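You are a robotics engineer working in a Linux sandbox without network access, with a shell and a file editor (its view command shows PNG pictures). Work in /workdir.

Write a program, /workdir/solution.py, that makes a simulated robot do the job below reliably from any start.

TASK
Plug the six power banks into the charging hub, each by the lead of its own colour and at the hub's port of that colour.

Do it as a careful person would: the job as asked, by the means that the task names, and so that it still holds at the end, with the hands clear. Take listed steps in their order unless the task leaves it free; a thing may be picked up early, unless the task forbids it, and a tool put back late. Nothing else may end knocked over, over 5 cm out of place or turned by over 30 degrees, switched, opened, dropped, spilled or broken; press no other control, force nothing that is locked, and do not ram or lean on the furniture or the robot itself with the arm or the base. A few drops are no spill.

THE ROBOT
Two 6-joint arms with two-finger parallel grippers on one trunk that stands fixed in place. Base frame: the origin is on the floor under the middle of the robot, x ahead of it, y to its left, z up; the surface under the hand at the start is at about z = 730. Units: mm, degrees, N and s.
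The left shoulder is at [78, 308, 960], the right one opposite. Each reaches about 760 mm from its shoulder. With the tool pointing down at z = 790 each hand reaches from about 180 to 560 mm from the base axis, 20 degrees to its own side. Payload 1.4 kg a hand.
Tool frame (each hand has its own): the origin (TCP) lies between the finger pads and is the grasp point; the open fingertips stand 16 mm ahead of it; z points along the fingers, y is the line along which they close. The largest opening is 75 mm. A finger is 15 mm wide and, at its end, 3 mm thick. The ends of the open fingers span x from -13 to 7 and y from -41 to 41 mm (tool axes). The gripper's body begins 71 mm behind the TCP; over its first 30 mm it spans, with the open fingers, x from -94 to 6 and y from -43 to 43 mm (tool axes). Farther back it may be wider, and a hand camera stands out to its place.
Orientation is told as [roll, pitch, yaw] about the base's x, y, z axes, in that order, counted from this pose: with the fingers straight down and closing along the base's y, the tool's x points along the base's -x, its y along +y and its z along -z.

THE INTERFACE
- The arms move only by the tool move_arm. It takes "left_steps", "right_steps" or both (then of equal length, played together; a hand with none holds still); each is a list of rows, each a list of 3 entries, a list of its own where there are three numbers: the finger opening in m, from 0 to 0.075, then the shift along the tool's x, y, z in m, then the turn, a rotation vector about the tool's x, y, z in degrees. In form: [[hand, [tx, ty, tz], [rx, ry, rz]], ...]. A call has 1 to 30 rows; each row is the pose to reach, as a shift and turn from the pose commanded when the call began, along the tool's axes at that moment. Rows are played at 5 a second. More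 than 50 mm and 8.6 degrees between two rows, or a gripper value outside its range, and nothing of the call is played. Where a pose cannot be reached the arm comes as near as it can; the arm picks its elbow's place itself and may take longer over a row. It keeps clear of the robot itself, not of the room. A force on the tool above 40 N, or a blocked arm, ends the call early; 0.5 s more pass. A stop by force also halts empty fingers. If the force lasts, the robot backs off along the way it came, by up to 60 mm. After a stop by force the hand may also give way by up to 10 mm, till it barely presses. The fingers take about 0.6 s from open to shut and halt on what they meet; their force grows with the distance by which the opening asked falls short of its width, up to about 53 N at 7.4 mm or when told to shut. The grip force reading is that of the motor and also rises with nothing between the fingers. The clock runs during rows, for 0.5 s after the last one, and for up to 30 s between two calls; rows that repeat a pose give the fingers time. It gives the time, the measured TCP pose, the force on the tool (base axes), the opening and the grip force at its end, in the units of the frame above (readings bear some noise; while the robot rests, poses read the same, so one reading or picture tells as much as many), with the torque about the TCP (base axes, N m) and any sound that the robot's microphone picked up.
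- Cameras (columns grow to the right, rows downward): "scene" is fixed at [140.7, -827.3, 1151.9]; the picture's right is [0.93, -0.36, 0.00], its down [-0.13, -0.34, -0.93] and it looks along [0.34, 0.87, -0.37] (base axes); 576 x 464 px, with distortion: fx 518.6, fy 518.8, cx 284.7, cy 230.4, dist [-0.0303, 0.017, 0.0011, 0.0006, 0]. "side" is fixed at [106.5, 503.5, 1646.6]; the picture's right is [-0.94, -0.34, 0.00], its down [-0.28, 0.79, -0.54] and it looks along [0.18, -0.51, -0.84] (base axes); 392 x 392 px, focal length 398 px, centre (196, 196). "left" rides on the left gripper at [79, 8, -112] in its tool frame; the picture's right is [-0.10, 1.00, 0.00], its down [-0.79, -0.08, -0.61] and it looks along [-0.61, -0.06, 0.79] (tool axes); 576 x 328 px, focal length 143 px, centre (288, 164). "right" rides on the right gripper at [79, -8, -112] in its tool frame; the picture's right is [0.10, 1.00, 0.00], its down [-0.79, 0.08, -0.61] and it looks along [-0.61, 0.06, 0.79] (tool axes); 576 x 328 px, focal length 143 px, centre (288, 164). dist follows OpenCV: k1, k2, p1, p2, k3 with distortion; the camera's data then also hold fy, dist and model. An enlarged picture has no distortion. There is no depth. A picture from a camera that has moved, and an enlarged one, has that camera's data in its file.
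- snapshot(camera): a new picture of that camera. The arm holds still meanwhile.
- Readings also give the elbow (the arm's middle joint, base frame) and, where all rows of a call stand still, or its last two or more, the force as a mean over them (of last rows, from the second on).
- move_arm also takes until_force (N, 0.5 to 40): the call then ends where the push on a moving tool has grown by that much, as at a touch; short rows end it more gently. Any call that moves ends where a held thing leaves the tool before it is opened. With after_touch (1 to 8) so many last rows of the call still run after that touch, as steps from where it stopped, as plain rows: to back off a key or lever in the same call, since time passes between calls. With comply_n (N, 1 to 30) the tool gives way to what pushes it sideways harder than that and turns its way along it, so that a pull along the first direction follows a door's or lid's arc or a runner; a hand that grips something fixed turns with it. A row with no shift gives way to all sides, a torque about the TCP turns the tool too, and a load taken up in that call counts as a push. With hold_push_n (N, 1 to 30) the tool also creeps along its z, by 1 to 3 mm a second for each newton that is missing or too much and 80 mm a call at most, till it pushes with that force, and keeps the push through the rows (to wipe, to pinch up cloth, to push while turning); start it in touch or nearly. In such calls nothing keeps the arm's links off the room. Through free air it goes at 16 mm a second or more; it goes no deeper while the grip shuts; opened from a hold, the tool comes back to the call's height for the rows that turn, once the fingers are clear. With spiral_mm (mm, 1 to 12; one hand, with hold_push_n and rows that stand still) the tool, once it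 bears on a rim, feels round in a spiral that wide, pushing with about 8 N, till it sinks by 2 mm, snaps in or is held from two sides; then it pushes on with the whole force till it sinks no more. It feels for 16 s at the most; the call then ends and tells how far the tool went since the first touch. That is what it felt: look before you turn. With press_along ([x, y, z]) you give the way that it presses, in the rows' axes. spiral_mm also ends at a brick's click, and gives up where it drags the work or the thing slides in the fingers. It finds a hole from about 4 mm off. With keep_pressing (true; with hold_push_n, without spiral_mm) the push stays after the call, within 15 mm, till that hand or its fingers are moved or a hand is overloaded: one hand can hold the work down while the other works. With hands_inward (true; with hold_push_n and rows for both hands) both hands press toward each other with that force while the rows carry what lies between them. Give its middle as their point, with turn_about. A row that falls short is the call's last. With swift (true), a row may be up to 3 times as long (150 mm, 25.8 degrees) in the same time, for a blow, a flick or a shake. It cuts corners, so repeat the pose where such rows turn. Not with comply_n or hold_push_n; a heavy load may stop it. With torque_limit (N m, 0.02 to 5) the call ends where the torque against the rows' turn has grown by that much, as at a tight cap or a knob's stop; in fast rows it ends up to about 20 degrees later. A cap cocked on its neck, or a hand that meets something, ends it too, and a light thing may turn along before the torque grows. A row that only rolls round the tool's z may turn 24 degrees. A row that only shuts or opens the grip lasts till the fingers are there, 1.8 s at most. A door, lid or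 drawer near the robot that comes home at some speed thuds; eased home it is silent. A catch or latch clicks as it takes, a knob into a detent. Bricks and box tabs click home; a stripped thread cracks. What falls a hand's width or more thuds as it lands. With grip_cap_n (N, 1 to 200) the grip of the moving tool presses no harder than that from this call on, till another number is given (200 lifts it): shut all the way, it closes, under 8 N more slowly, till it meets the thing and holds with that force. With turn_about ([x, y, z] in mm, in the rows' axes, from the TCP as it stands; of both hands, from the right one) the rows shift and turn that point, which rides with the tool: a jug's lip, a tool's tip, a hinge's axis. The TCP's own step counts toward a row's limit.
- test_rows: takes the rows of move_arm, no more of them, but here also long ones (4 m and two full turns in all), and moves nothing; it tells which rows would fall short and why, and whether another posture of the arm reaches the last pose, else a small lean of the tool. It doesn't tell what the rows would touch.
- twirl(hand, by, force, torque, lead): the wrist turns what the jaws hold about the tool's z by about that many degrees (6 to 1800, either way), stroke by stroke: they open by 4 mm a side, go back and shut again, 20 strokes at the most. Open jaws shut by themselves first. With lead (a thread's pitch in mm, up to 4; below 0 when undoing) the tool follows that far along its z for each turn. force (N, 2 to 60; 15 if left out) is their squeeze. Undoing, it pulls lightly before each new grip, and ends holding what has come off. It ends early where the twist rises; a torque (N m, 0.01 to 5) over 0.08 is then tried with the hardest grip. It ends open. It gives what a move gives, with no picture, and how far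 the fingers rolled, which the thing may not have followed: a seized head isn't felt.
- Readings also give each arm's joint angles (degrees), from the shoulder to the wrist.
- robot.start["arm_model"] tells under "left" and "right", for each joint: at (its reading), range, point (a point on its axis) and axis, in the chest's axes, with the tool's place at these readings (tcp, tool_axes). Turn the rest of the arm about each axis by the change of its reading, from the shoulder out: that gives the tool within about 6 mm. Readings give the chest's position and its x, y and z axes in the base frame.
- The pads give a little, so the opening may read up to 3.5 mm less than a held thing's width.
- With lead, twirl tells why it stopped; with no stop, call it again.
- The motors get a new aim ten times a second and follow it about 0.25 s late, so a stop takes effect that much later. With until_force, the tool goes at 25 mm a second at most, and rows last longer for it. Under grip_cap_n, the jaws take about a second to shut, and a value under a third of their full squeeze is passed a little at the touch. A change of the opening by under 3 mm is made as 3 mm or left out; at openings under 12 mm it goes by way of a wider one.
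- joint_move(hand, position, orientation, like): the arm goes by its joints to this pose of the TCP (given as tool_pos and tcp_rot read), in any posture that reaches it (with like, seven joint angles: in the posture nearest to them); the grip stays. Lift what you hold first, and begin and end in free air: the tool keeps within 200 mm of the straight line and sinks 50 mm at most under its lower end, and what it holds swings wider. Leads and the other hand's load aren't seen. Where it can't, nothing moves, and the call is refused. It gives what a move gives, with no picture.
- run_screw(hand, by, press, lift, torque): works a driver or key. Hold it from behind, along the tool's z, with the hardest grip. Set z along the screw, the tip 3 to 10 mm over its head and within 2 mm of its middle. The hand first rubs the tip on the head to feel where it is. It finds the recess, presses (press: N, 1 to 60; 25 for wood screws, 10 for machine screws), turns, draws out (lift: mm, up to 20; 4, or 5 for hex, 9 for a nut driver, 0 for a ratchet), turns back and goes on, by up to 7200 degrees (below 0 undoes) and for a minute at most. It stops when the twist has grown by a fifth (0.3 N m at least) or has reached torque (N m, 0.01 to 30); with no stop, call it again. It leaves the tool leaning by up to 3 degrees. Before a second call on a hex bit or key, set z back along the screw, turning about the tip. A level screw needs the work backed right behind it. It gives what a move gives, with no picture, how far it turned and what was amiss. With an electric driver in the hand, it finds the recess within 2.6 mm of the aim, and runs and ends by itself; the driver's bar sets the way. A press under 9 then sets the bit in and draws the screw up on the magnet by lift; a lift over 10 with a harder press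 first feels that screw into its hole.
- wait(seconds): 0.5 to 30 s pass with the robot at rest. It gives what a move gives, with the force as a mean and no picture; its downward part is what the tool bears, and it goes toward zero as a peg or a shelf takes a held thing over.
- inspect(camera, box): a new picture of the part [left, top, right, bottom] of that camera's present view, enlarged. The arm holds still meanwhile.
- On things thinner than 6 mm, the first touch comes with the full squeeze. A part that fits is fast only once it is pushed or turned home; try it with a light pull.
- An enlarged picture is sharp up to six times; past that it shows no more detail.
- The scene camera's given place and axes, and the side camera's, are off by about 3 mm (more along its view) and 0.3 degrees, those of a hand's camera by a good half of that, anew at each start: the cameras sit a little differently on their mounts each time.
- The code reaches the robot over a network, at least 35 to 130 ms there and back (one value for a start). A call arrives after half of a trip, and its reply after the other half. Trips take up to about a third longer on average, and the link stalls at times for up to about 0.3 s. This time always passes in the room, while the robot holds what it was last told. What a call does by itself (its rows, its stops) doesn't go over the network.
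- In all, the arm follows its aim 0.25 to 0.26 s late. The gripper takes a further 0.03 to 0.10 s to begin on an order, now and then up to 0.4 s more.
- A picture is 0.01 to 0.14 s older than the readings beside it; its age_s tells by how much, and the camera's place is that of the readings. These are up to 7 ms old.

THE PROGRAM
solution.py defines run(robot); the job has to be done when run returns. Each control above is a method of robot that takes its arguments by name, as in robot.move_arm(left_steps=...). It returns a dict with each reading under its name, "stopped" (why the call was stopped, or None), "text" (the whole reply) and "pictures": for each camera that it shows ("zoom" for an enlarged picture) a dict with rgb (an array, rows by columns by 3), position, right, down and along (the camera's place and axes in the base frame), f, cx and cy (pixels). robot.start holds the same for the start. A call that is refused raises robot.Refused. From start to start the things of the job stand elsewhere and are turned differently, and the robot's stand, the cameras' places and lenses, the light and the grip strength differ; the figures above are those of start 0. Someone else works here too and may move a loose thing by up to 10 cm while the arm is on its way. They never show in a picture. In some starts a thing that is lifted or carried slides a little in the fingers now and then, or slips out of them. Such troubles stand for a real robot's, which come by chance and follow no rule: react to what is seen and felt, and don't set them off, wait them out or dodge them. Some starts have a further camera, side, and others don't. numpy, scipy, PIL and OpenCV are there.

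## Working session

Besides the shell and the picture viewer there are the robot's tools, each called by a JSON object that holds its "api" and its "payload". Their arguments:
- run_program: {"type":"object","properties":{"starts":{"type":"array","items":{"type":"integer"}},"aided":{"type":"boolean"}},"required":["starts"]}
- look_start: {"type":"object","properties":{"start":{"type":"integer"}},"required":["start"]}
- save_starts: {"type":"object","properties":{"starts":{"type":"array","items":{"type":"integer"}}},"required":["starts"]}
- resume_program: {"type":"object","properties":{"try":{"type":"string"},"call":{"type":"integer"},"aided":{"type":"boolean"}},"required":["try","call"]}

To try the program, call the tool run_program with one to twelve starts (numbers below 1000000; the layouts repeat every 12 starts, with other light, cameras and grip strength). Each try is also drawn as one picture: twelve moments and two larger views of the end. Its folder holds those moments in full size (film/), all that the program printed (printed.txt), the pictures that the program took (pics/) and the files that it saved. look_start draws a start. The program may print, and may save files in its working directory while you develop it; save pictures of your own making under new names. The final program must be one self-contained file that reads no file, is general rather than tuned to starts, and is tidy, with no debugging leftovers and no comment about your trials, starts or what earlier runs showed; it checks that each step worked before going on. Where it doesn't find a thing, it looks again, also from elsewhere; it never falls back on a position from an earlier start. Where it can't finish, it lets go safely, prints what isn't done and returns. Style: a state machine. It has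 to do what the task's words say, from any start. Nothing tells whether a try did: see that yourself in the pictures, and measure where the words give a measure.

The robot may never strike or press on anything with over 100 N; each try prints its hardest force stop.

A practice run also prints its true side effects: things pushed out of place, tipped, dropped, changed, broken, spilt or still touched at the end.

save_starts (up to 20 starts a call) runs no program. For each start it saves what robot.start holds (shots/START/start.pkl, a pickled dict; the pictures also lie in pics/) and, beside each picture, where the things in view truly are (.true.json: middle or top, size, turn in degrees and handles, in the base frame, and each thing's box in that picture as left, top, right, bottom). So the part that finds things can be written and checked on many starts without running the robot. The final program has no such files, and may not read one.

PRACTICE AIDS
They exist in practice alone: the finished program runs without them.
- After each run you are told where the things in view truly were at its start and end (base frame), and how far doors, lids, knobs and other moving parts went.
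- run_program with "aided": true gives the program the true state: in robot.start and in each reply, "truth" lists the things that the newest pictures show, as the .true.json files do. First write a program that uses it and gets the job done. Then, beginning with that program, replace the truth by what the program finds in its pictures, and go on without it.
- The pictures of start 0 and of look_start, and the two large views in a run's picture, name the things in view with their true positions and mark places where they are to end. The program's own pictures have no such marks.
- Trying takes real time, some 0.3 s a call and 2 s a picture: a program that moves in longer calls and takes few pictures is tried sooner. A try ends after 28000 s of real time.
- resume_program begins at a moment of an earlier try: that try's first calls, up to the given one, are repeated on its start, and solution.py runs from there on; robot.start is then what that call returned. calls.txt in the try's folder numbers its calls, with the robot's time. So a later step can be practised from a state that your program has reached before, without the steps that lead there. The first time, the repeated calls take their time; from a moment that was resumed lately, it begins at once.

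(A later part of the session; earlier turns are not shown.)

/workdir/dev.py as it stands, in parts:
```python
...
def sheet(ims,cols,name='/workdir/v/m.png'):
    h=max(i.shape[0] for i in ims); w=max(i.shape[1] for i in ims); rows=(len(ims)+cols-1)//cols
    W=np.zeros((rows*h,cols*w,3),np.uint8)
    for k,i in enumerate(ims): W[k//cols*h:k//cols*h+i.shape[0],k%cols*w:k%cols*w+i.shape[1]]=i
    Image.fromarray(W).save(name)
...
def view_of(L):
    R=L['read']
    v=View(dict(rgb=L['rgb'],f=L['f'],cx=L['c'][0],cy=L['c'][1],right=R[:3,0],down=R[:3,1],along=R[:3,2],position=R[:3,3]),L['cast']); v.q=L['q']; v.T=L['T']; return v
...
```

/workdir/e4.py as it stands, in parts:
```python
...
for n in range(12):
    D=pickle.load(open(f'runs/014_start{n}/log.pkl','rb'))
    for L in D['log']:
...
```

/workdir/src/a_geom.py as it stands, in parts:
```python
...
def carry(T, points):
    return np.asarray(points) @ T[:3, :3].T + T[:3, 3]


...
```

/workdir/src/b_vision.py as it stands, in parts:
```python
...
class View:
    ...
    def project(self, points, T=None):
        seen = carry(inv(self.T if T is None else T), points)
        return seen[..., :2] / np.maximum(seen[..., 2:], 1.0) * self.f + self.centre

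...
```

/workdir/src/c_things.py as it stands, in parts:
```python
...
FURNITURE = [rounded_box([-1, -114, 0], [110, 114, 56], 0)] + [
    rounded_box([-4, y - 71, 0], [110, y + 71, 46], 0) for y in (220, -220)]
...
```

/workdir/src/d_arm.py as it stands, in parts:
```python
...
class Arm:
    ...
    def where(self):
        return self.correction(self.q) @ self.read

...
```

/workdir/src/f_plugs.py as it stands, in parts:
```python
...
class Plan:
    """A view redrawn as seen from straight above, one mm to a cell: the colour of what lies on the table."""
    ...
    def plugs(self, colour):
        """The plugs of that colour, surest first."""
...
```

View /workdir/v/m.png

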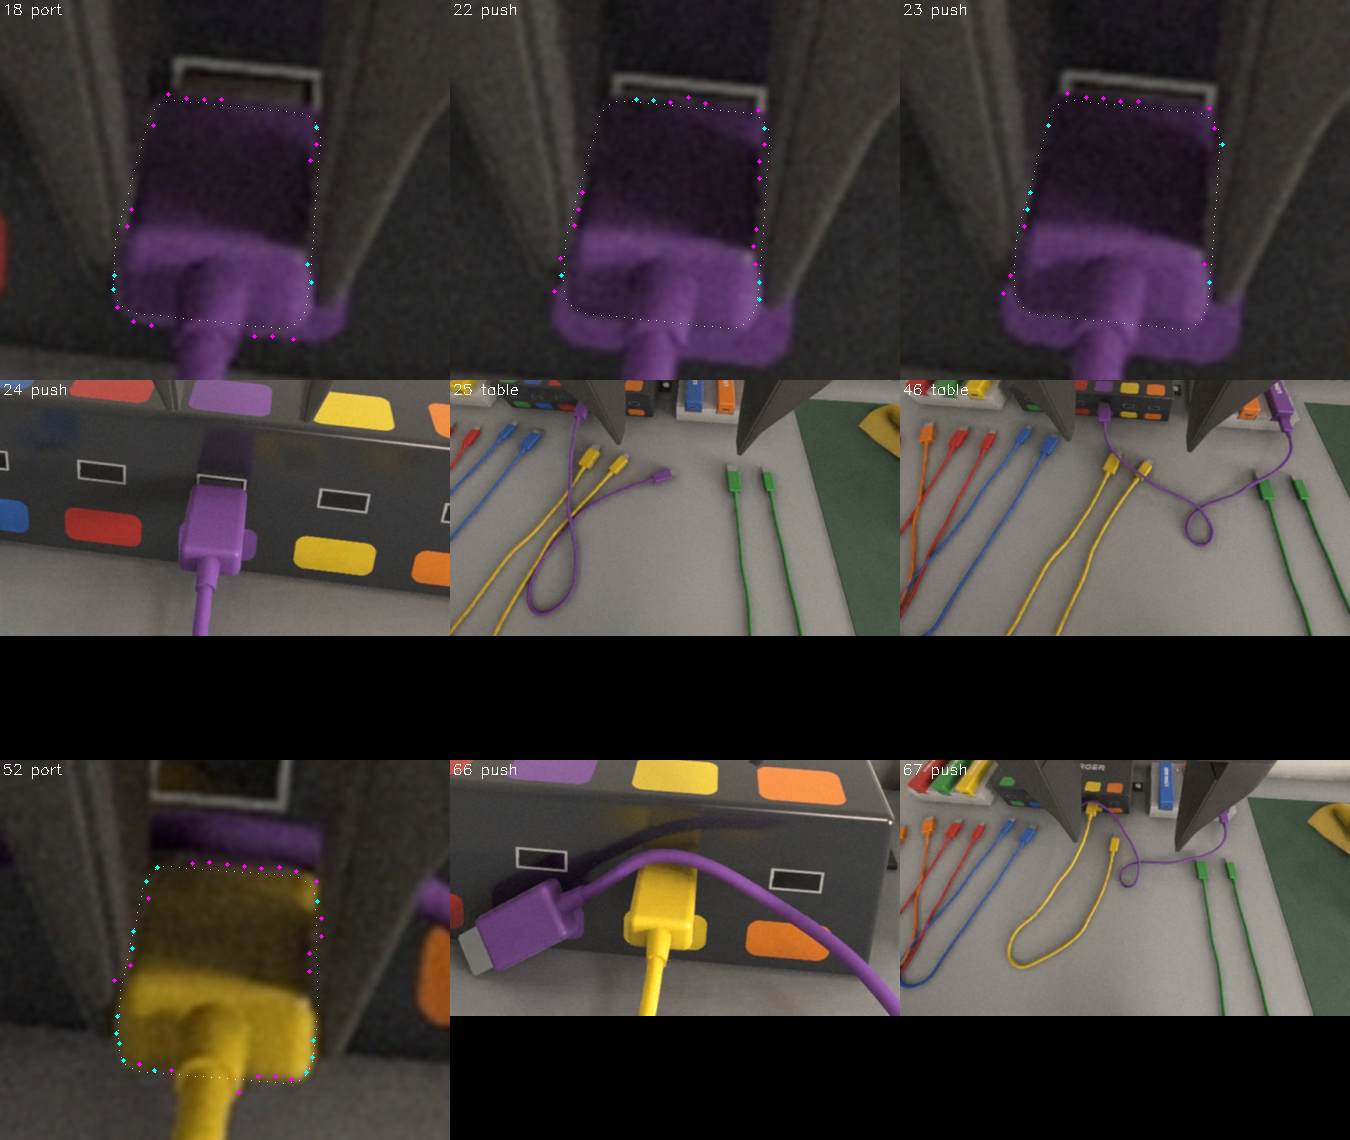

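```bash
cd /workdir && cat mkres.py last.sh; head -12 runs/017*/calls.txt | cut -c1-200; tail -3 runs/017*/calls.txt | cut -c1-200; cat runs/017*/printed.txt | cut -c1-300 | tail; ls runs/017*/pics | wc -l; du -sh runs; df -h /workdir | tail -1; nproc; free -g | head -2
```

```text
import pickle,base64,sys,zlib
S=pickle.load(open('shots/0/start.pkl','rb'))
st=pickle.load(open('runs/007_start0/st.pkl','rb'))
S['pictures']={k:S['pictures'][k] for k in('left','right')}
for p in S['pictures'].values(): p['rgb']=p['rgb'][::6,::6].copy()
blob=base64.b64encode(zlib.compress(pickle.dumps((S,st)))).decode()
print(open('core.py').read())
print(f'''
BLOB="{blob}"
def resume(robot):
    import base64,zlib
    np.set_printoptions(suppress=True,linewidth=170)
    S,(held,station,dqr,dql,colours)=pickle.loads(zlib.decompress(base64.b64decode(BLOB)))
    now=robot.start; robot.start=S
    rig=Rig(robot); rig.station=station; rig.colours=colours
    rig.hands['right'].dq=dqr; rig.hands['left'].dq=dql; rig.hands['right'].gap=0
    rig.state=robot.wait(seconds=0.5)
    return rig,held
def show(h,held,r):
    P=h.true()@held
    print('tip',carry(P,[25,0,0]).round(1),angles(P).round(1),'F',h.get('ft_force'),h.get('wrist_torque'),h.get('finger_gap'),r['t'],r['stopped'],{{k:v for k,v in r.items() if not k.startswith(('left_','right_','chest','right joints')) and k not in('text','pictures','t','stopped','truth')}})
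''')
d=$(ls -d runs/* | tail -1); echo $d
1 1.4 s move_arm
2 3.4 s move_arm
3 3.6 s inspect
4 5.7 s move_arm
5 5.8 s inspect
6 7.9 s move_arm
7 8.1 s inspect
8 10.3 s move_arm
9 10.5 s inspect
10 13.0 s move_arm
11 13.1 s inspect
12 15.5 s move_arm
172 231.3 s inspect
173 233.4 s move_arm
174 233.6 s inspect
144
549M	runs
/dev/vda        252G  2.0G   80G   3% /
2
               total        used        free      shared  buff/cache   available
Mem:               3           0           3           0           0           3
```

```bash
cd /workdir && cat > e5.py <<'E'
from dev import *
ims=[]
for n in range(12):
    D=pickle.load(open(f'runs/014_start{n}/log.pkl','rb'))
    W=np.zeros((360,720,3),np.uint8); best=np.full((360,720),1e9)
    x,y=np.mgrid[30:-330:-1,360:-360:-1]
    for L in D['log']:
        if L['tag']!='table': continue
        v=view_of(L); px=v.project(np.stack([x,y,np.full_like(x,4)],-1)).astype(np.float32)
        im=cv2.remap(v.rgb,px,None,cv2.INTER_LINEAR); ok=(px[...,0]>0)&(px[...,0]<575)&(px[...,1]>0)&(px[...,1]<327)
        d=np.where(ok,abs(y-v.T[1,3]),1e9); m=d<best; W[m]=im[m]; best[m]=d[m]
    W=W[:280].copy(); cv2.putText(W,'%d hub y %.0f x %.0f'%(n,L['station'][1,3],L['station'][0,3]),(2,275),0,.6,(255,255,255)); ims.append(cv2.resize(W,None,fx=.66,fy=.66,interpolation=cv2.INTER_AREA))
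sheet(ims,3)
E
python e5.py && echo ok
```

```text
ok
```

View /workdir/v/m.png

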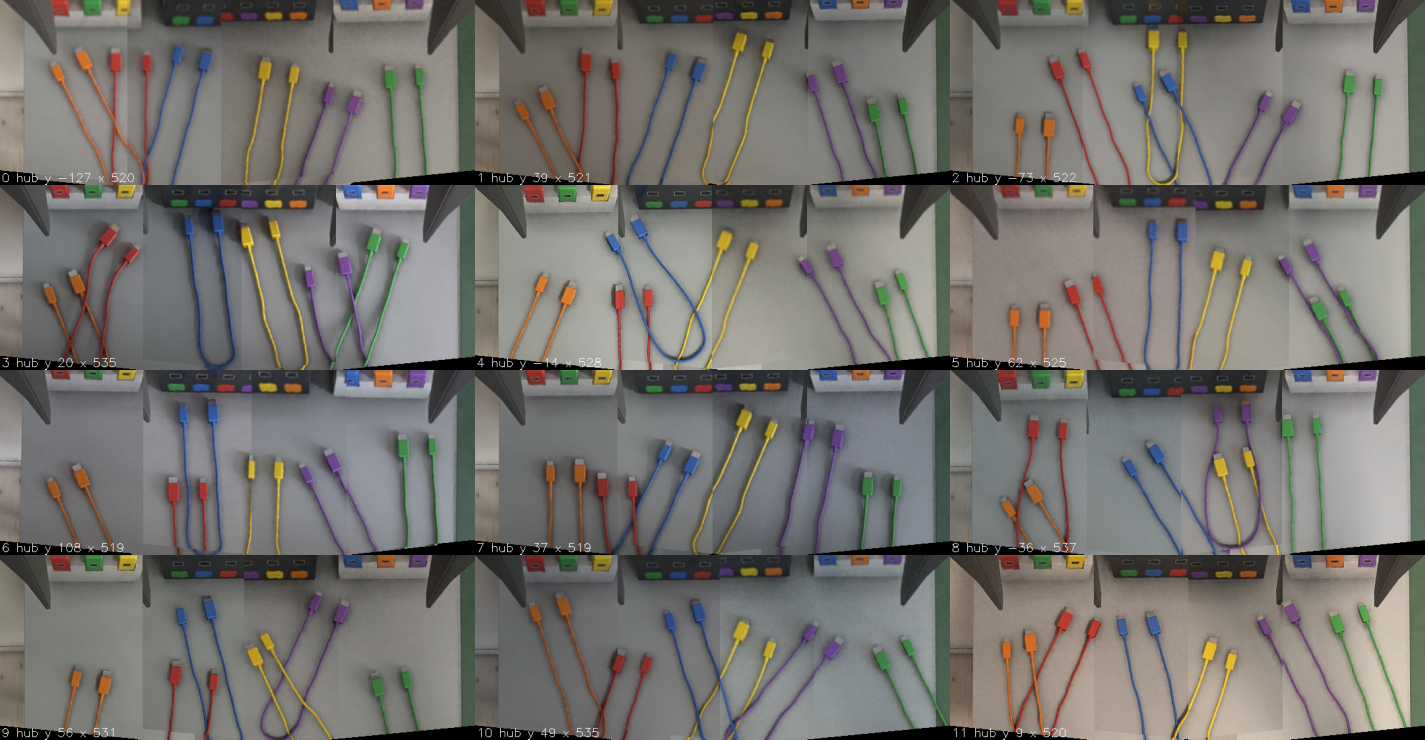

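```bash
cd /workdir && cat > e6.py <<'E'
from dev import *
D=pickle.load(open('runs/017_start0/log.pkl','rb'))['log']
ims=[]
for i in (67,9):
    L=D[i]; v=view_of(L); v.T=inv(L['hand'])@L['read']; s=2
    im=cv2.resize(v.rgb,None,fx=s,fy=s,interpolation=cv2.INTER_CUBIC); im=(255*(im/255.)**0.6).astype(np.uint8)
    g=L['gap']/2; print(g,L['tag'])
    for d in range(0,90,10):
        for sg in(-1,1):
            for t,c in ((0,(255,0,0)),(5,(0,255,0)),(10,(0,255,255)),(15,(255,255,0)),(20,(255,0,255))):
                u=(v.project(np.array([7,sg*(g+t),16-d]))+.5)*s; cv2.circle(im,(int(u[0]),int(u[1])),2,c,-1)
            u=(v.project(np.array([-7-.9*d,sg*g,16-d]))+.5)*s; cv2.circle(im,(int(u[0]),int(u[1])),2,(255,255,255),-1)
    ims.append(im[::-1,::-1])
sheet(ims,1)
E
python e6.py && echo ok
```

```text
37.15 push
7.35 port
ok
```

View /workdir/v/m.png

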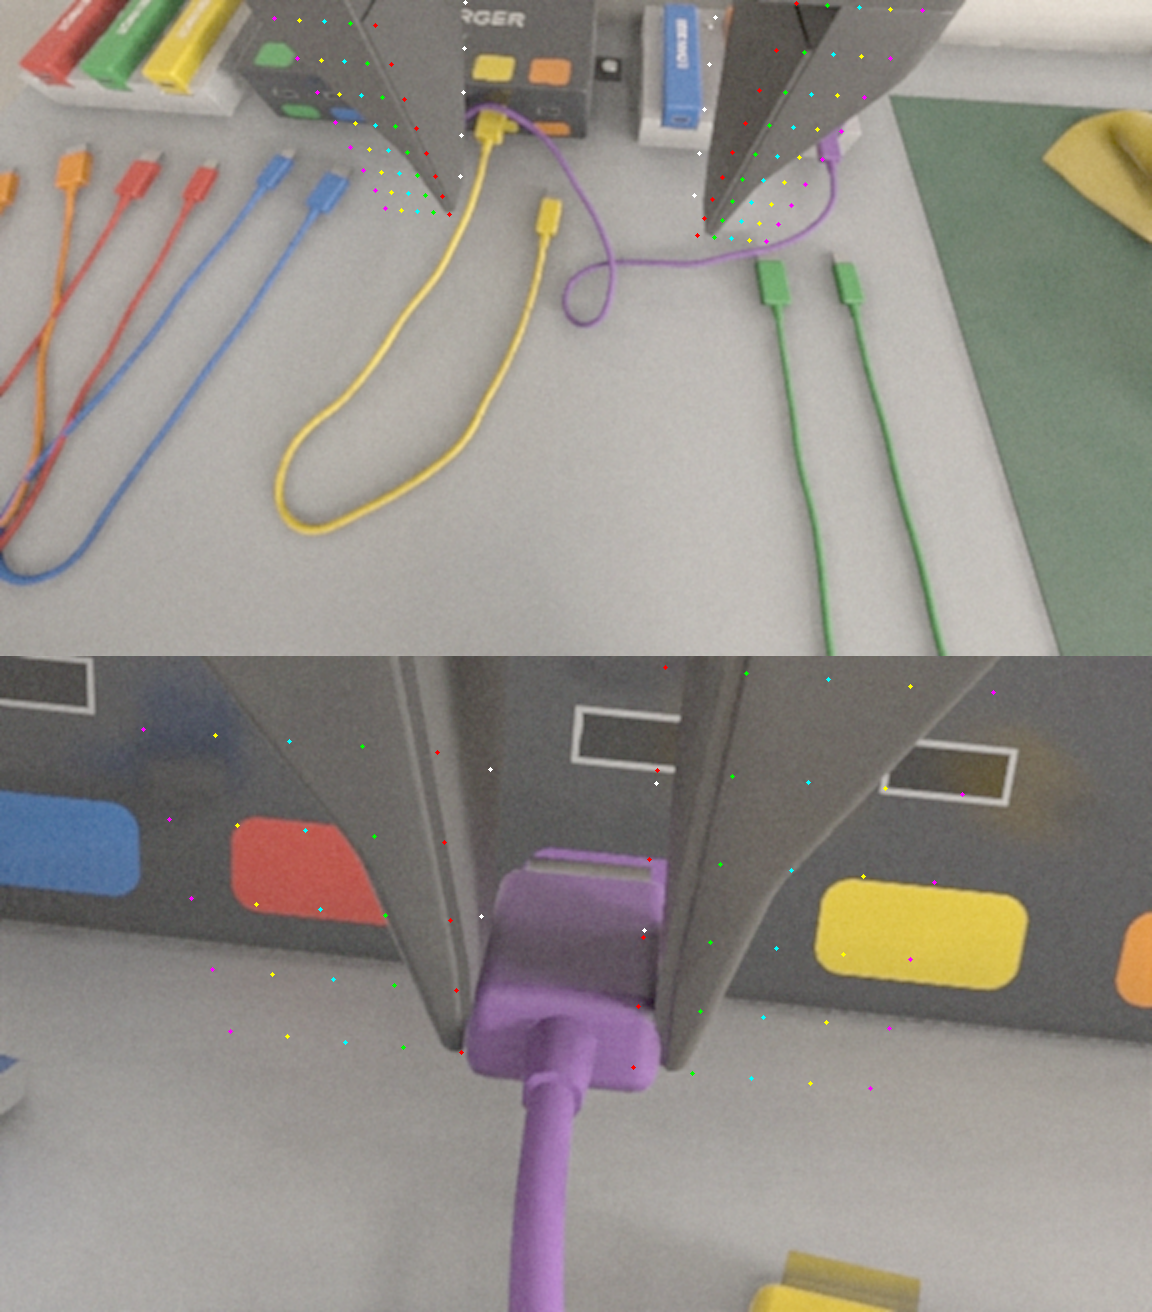

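```bash
cd /workdir && cat > e7.py <<'E'
from dev import *
PAL=np.array([[255,0,0],[255,130,0],[255,255,0],[0,200,0],[0,80,255],[200,0,255],[30,30,30],[150,150,150]],np.uint8)
def show(P): return PAL[P.kind][::-1,::-1]
if __name__=='__main__':
  ims=[]
  for n in range(12):
    D=pickle.load(open(f'runs/014_start{n}/log.pkl','rb'))
    Ls=[L for L in D['log'] if L['tag']=='table']; L=min(Ls,key=lambda L:L['T'][1,3]); v=view_of(L); P=Plan(v,FURNITURE)
    def at(p):
        u=v.project(p).round().astype(int); u=u[(u>=0).all(1)&(u<[576,328]).all(1)]; return v.purity[u[:,1],u[:,0]],v.hue[u[:,1],u[:,0]],v.rgb[u[:,1],u[:,0]].max(1)
    m=at(np.array([[x,y,0] for x in range(-200,-60,5) for y in range(-400,-360,5)]))
    g=P.plugs(3)[0]; b=at(carry(g.T,[[x,y,4] for x in range(-9,10) for y in range(-3,4)]))
    print(n,'mat',np.percentile(m[0],[5,50,99]),np.median(m[1]).round(),np.median(m[2]),'plug',np.percentile(b[0],[5,50,95]),np.median(b[1]).round(),np.median(b[2]))
    if n in(3,5,8,11):
        L=max(Ls,key=lambda L:L['T'][1,3]) if n!=5 else L
        im=show(Plan(view_of(L),FURNITURE))[:250]; im=im[:,80:420] if n!=5 else im[:,500:840]; ims.append(cv2.resize(im,None,fx=2,fy=2,interpolation=0))
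  sheet(ims,2)
E
python e7.py
```

```text
0 mat [0.17 0.2  0.23] 145.0 87.0 plug [0.44 0.46 0.47] 124.0 129.0
1 mat [0.18 0.2  0.23] 146.0 85.0 plug [0.44 0.46 0.46] 126.0 119.0
2 mat [0.18 0.2  0.22] 141.0 98.0 plug [0.45 0.45 0.46] 124.0 145.0
3 mat [0.18 0.2  0.22] 146.0 99.0 plug [0.42 0.46 0.48] 126.0 149.0
4 mat [0.18 0.2  0.22] 143.0 103.0 plug [0.44 0.45 0.45] 125.0 145.0
5 mat [0.17 0.19 0.21] 141.0 110.0 plug [0.45 0.46 0.46] 124.0 144.0
6 mat [0.17 0.2  0.21] 145.0 91.0 plug [0.43 0.46 0.47] 126.0 137.0
7 mat [0.18 0.2  0.23] 149.0 79.0 plug [0.44 0.46 0.47] 127.0 120.0
8 mat [0.18 0.2  0.22] 145.0 112.0 plug [0.41 0.46 0.46] 126.0 143.0
9 mat [0.18 0.2  0.23] 146.0 86.5 plug [0.45 0.46 0.47] 125.0 117.0
10 mat [0.19 0.21 0.23] 147.0 95.0 plug [0.45 0.46 0.48] 127.0 127.0
11 mat [0.18 0.2  0.22] 144.0 119.0 plug [0.44 0.46 0.46] 125.0 166.0
```

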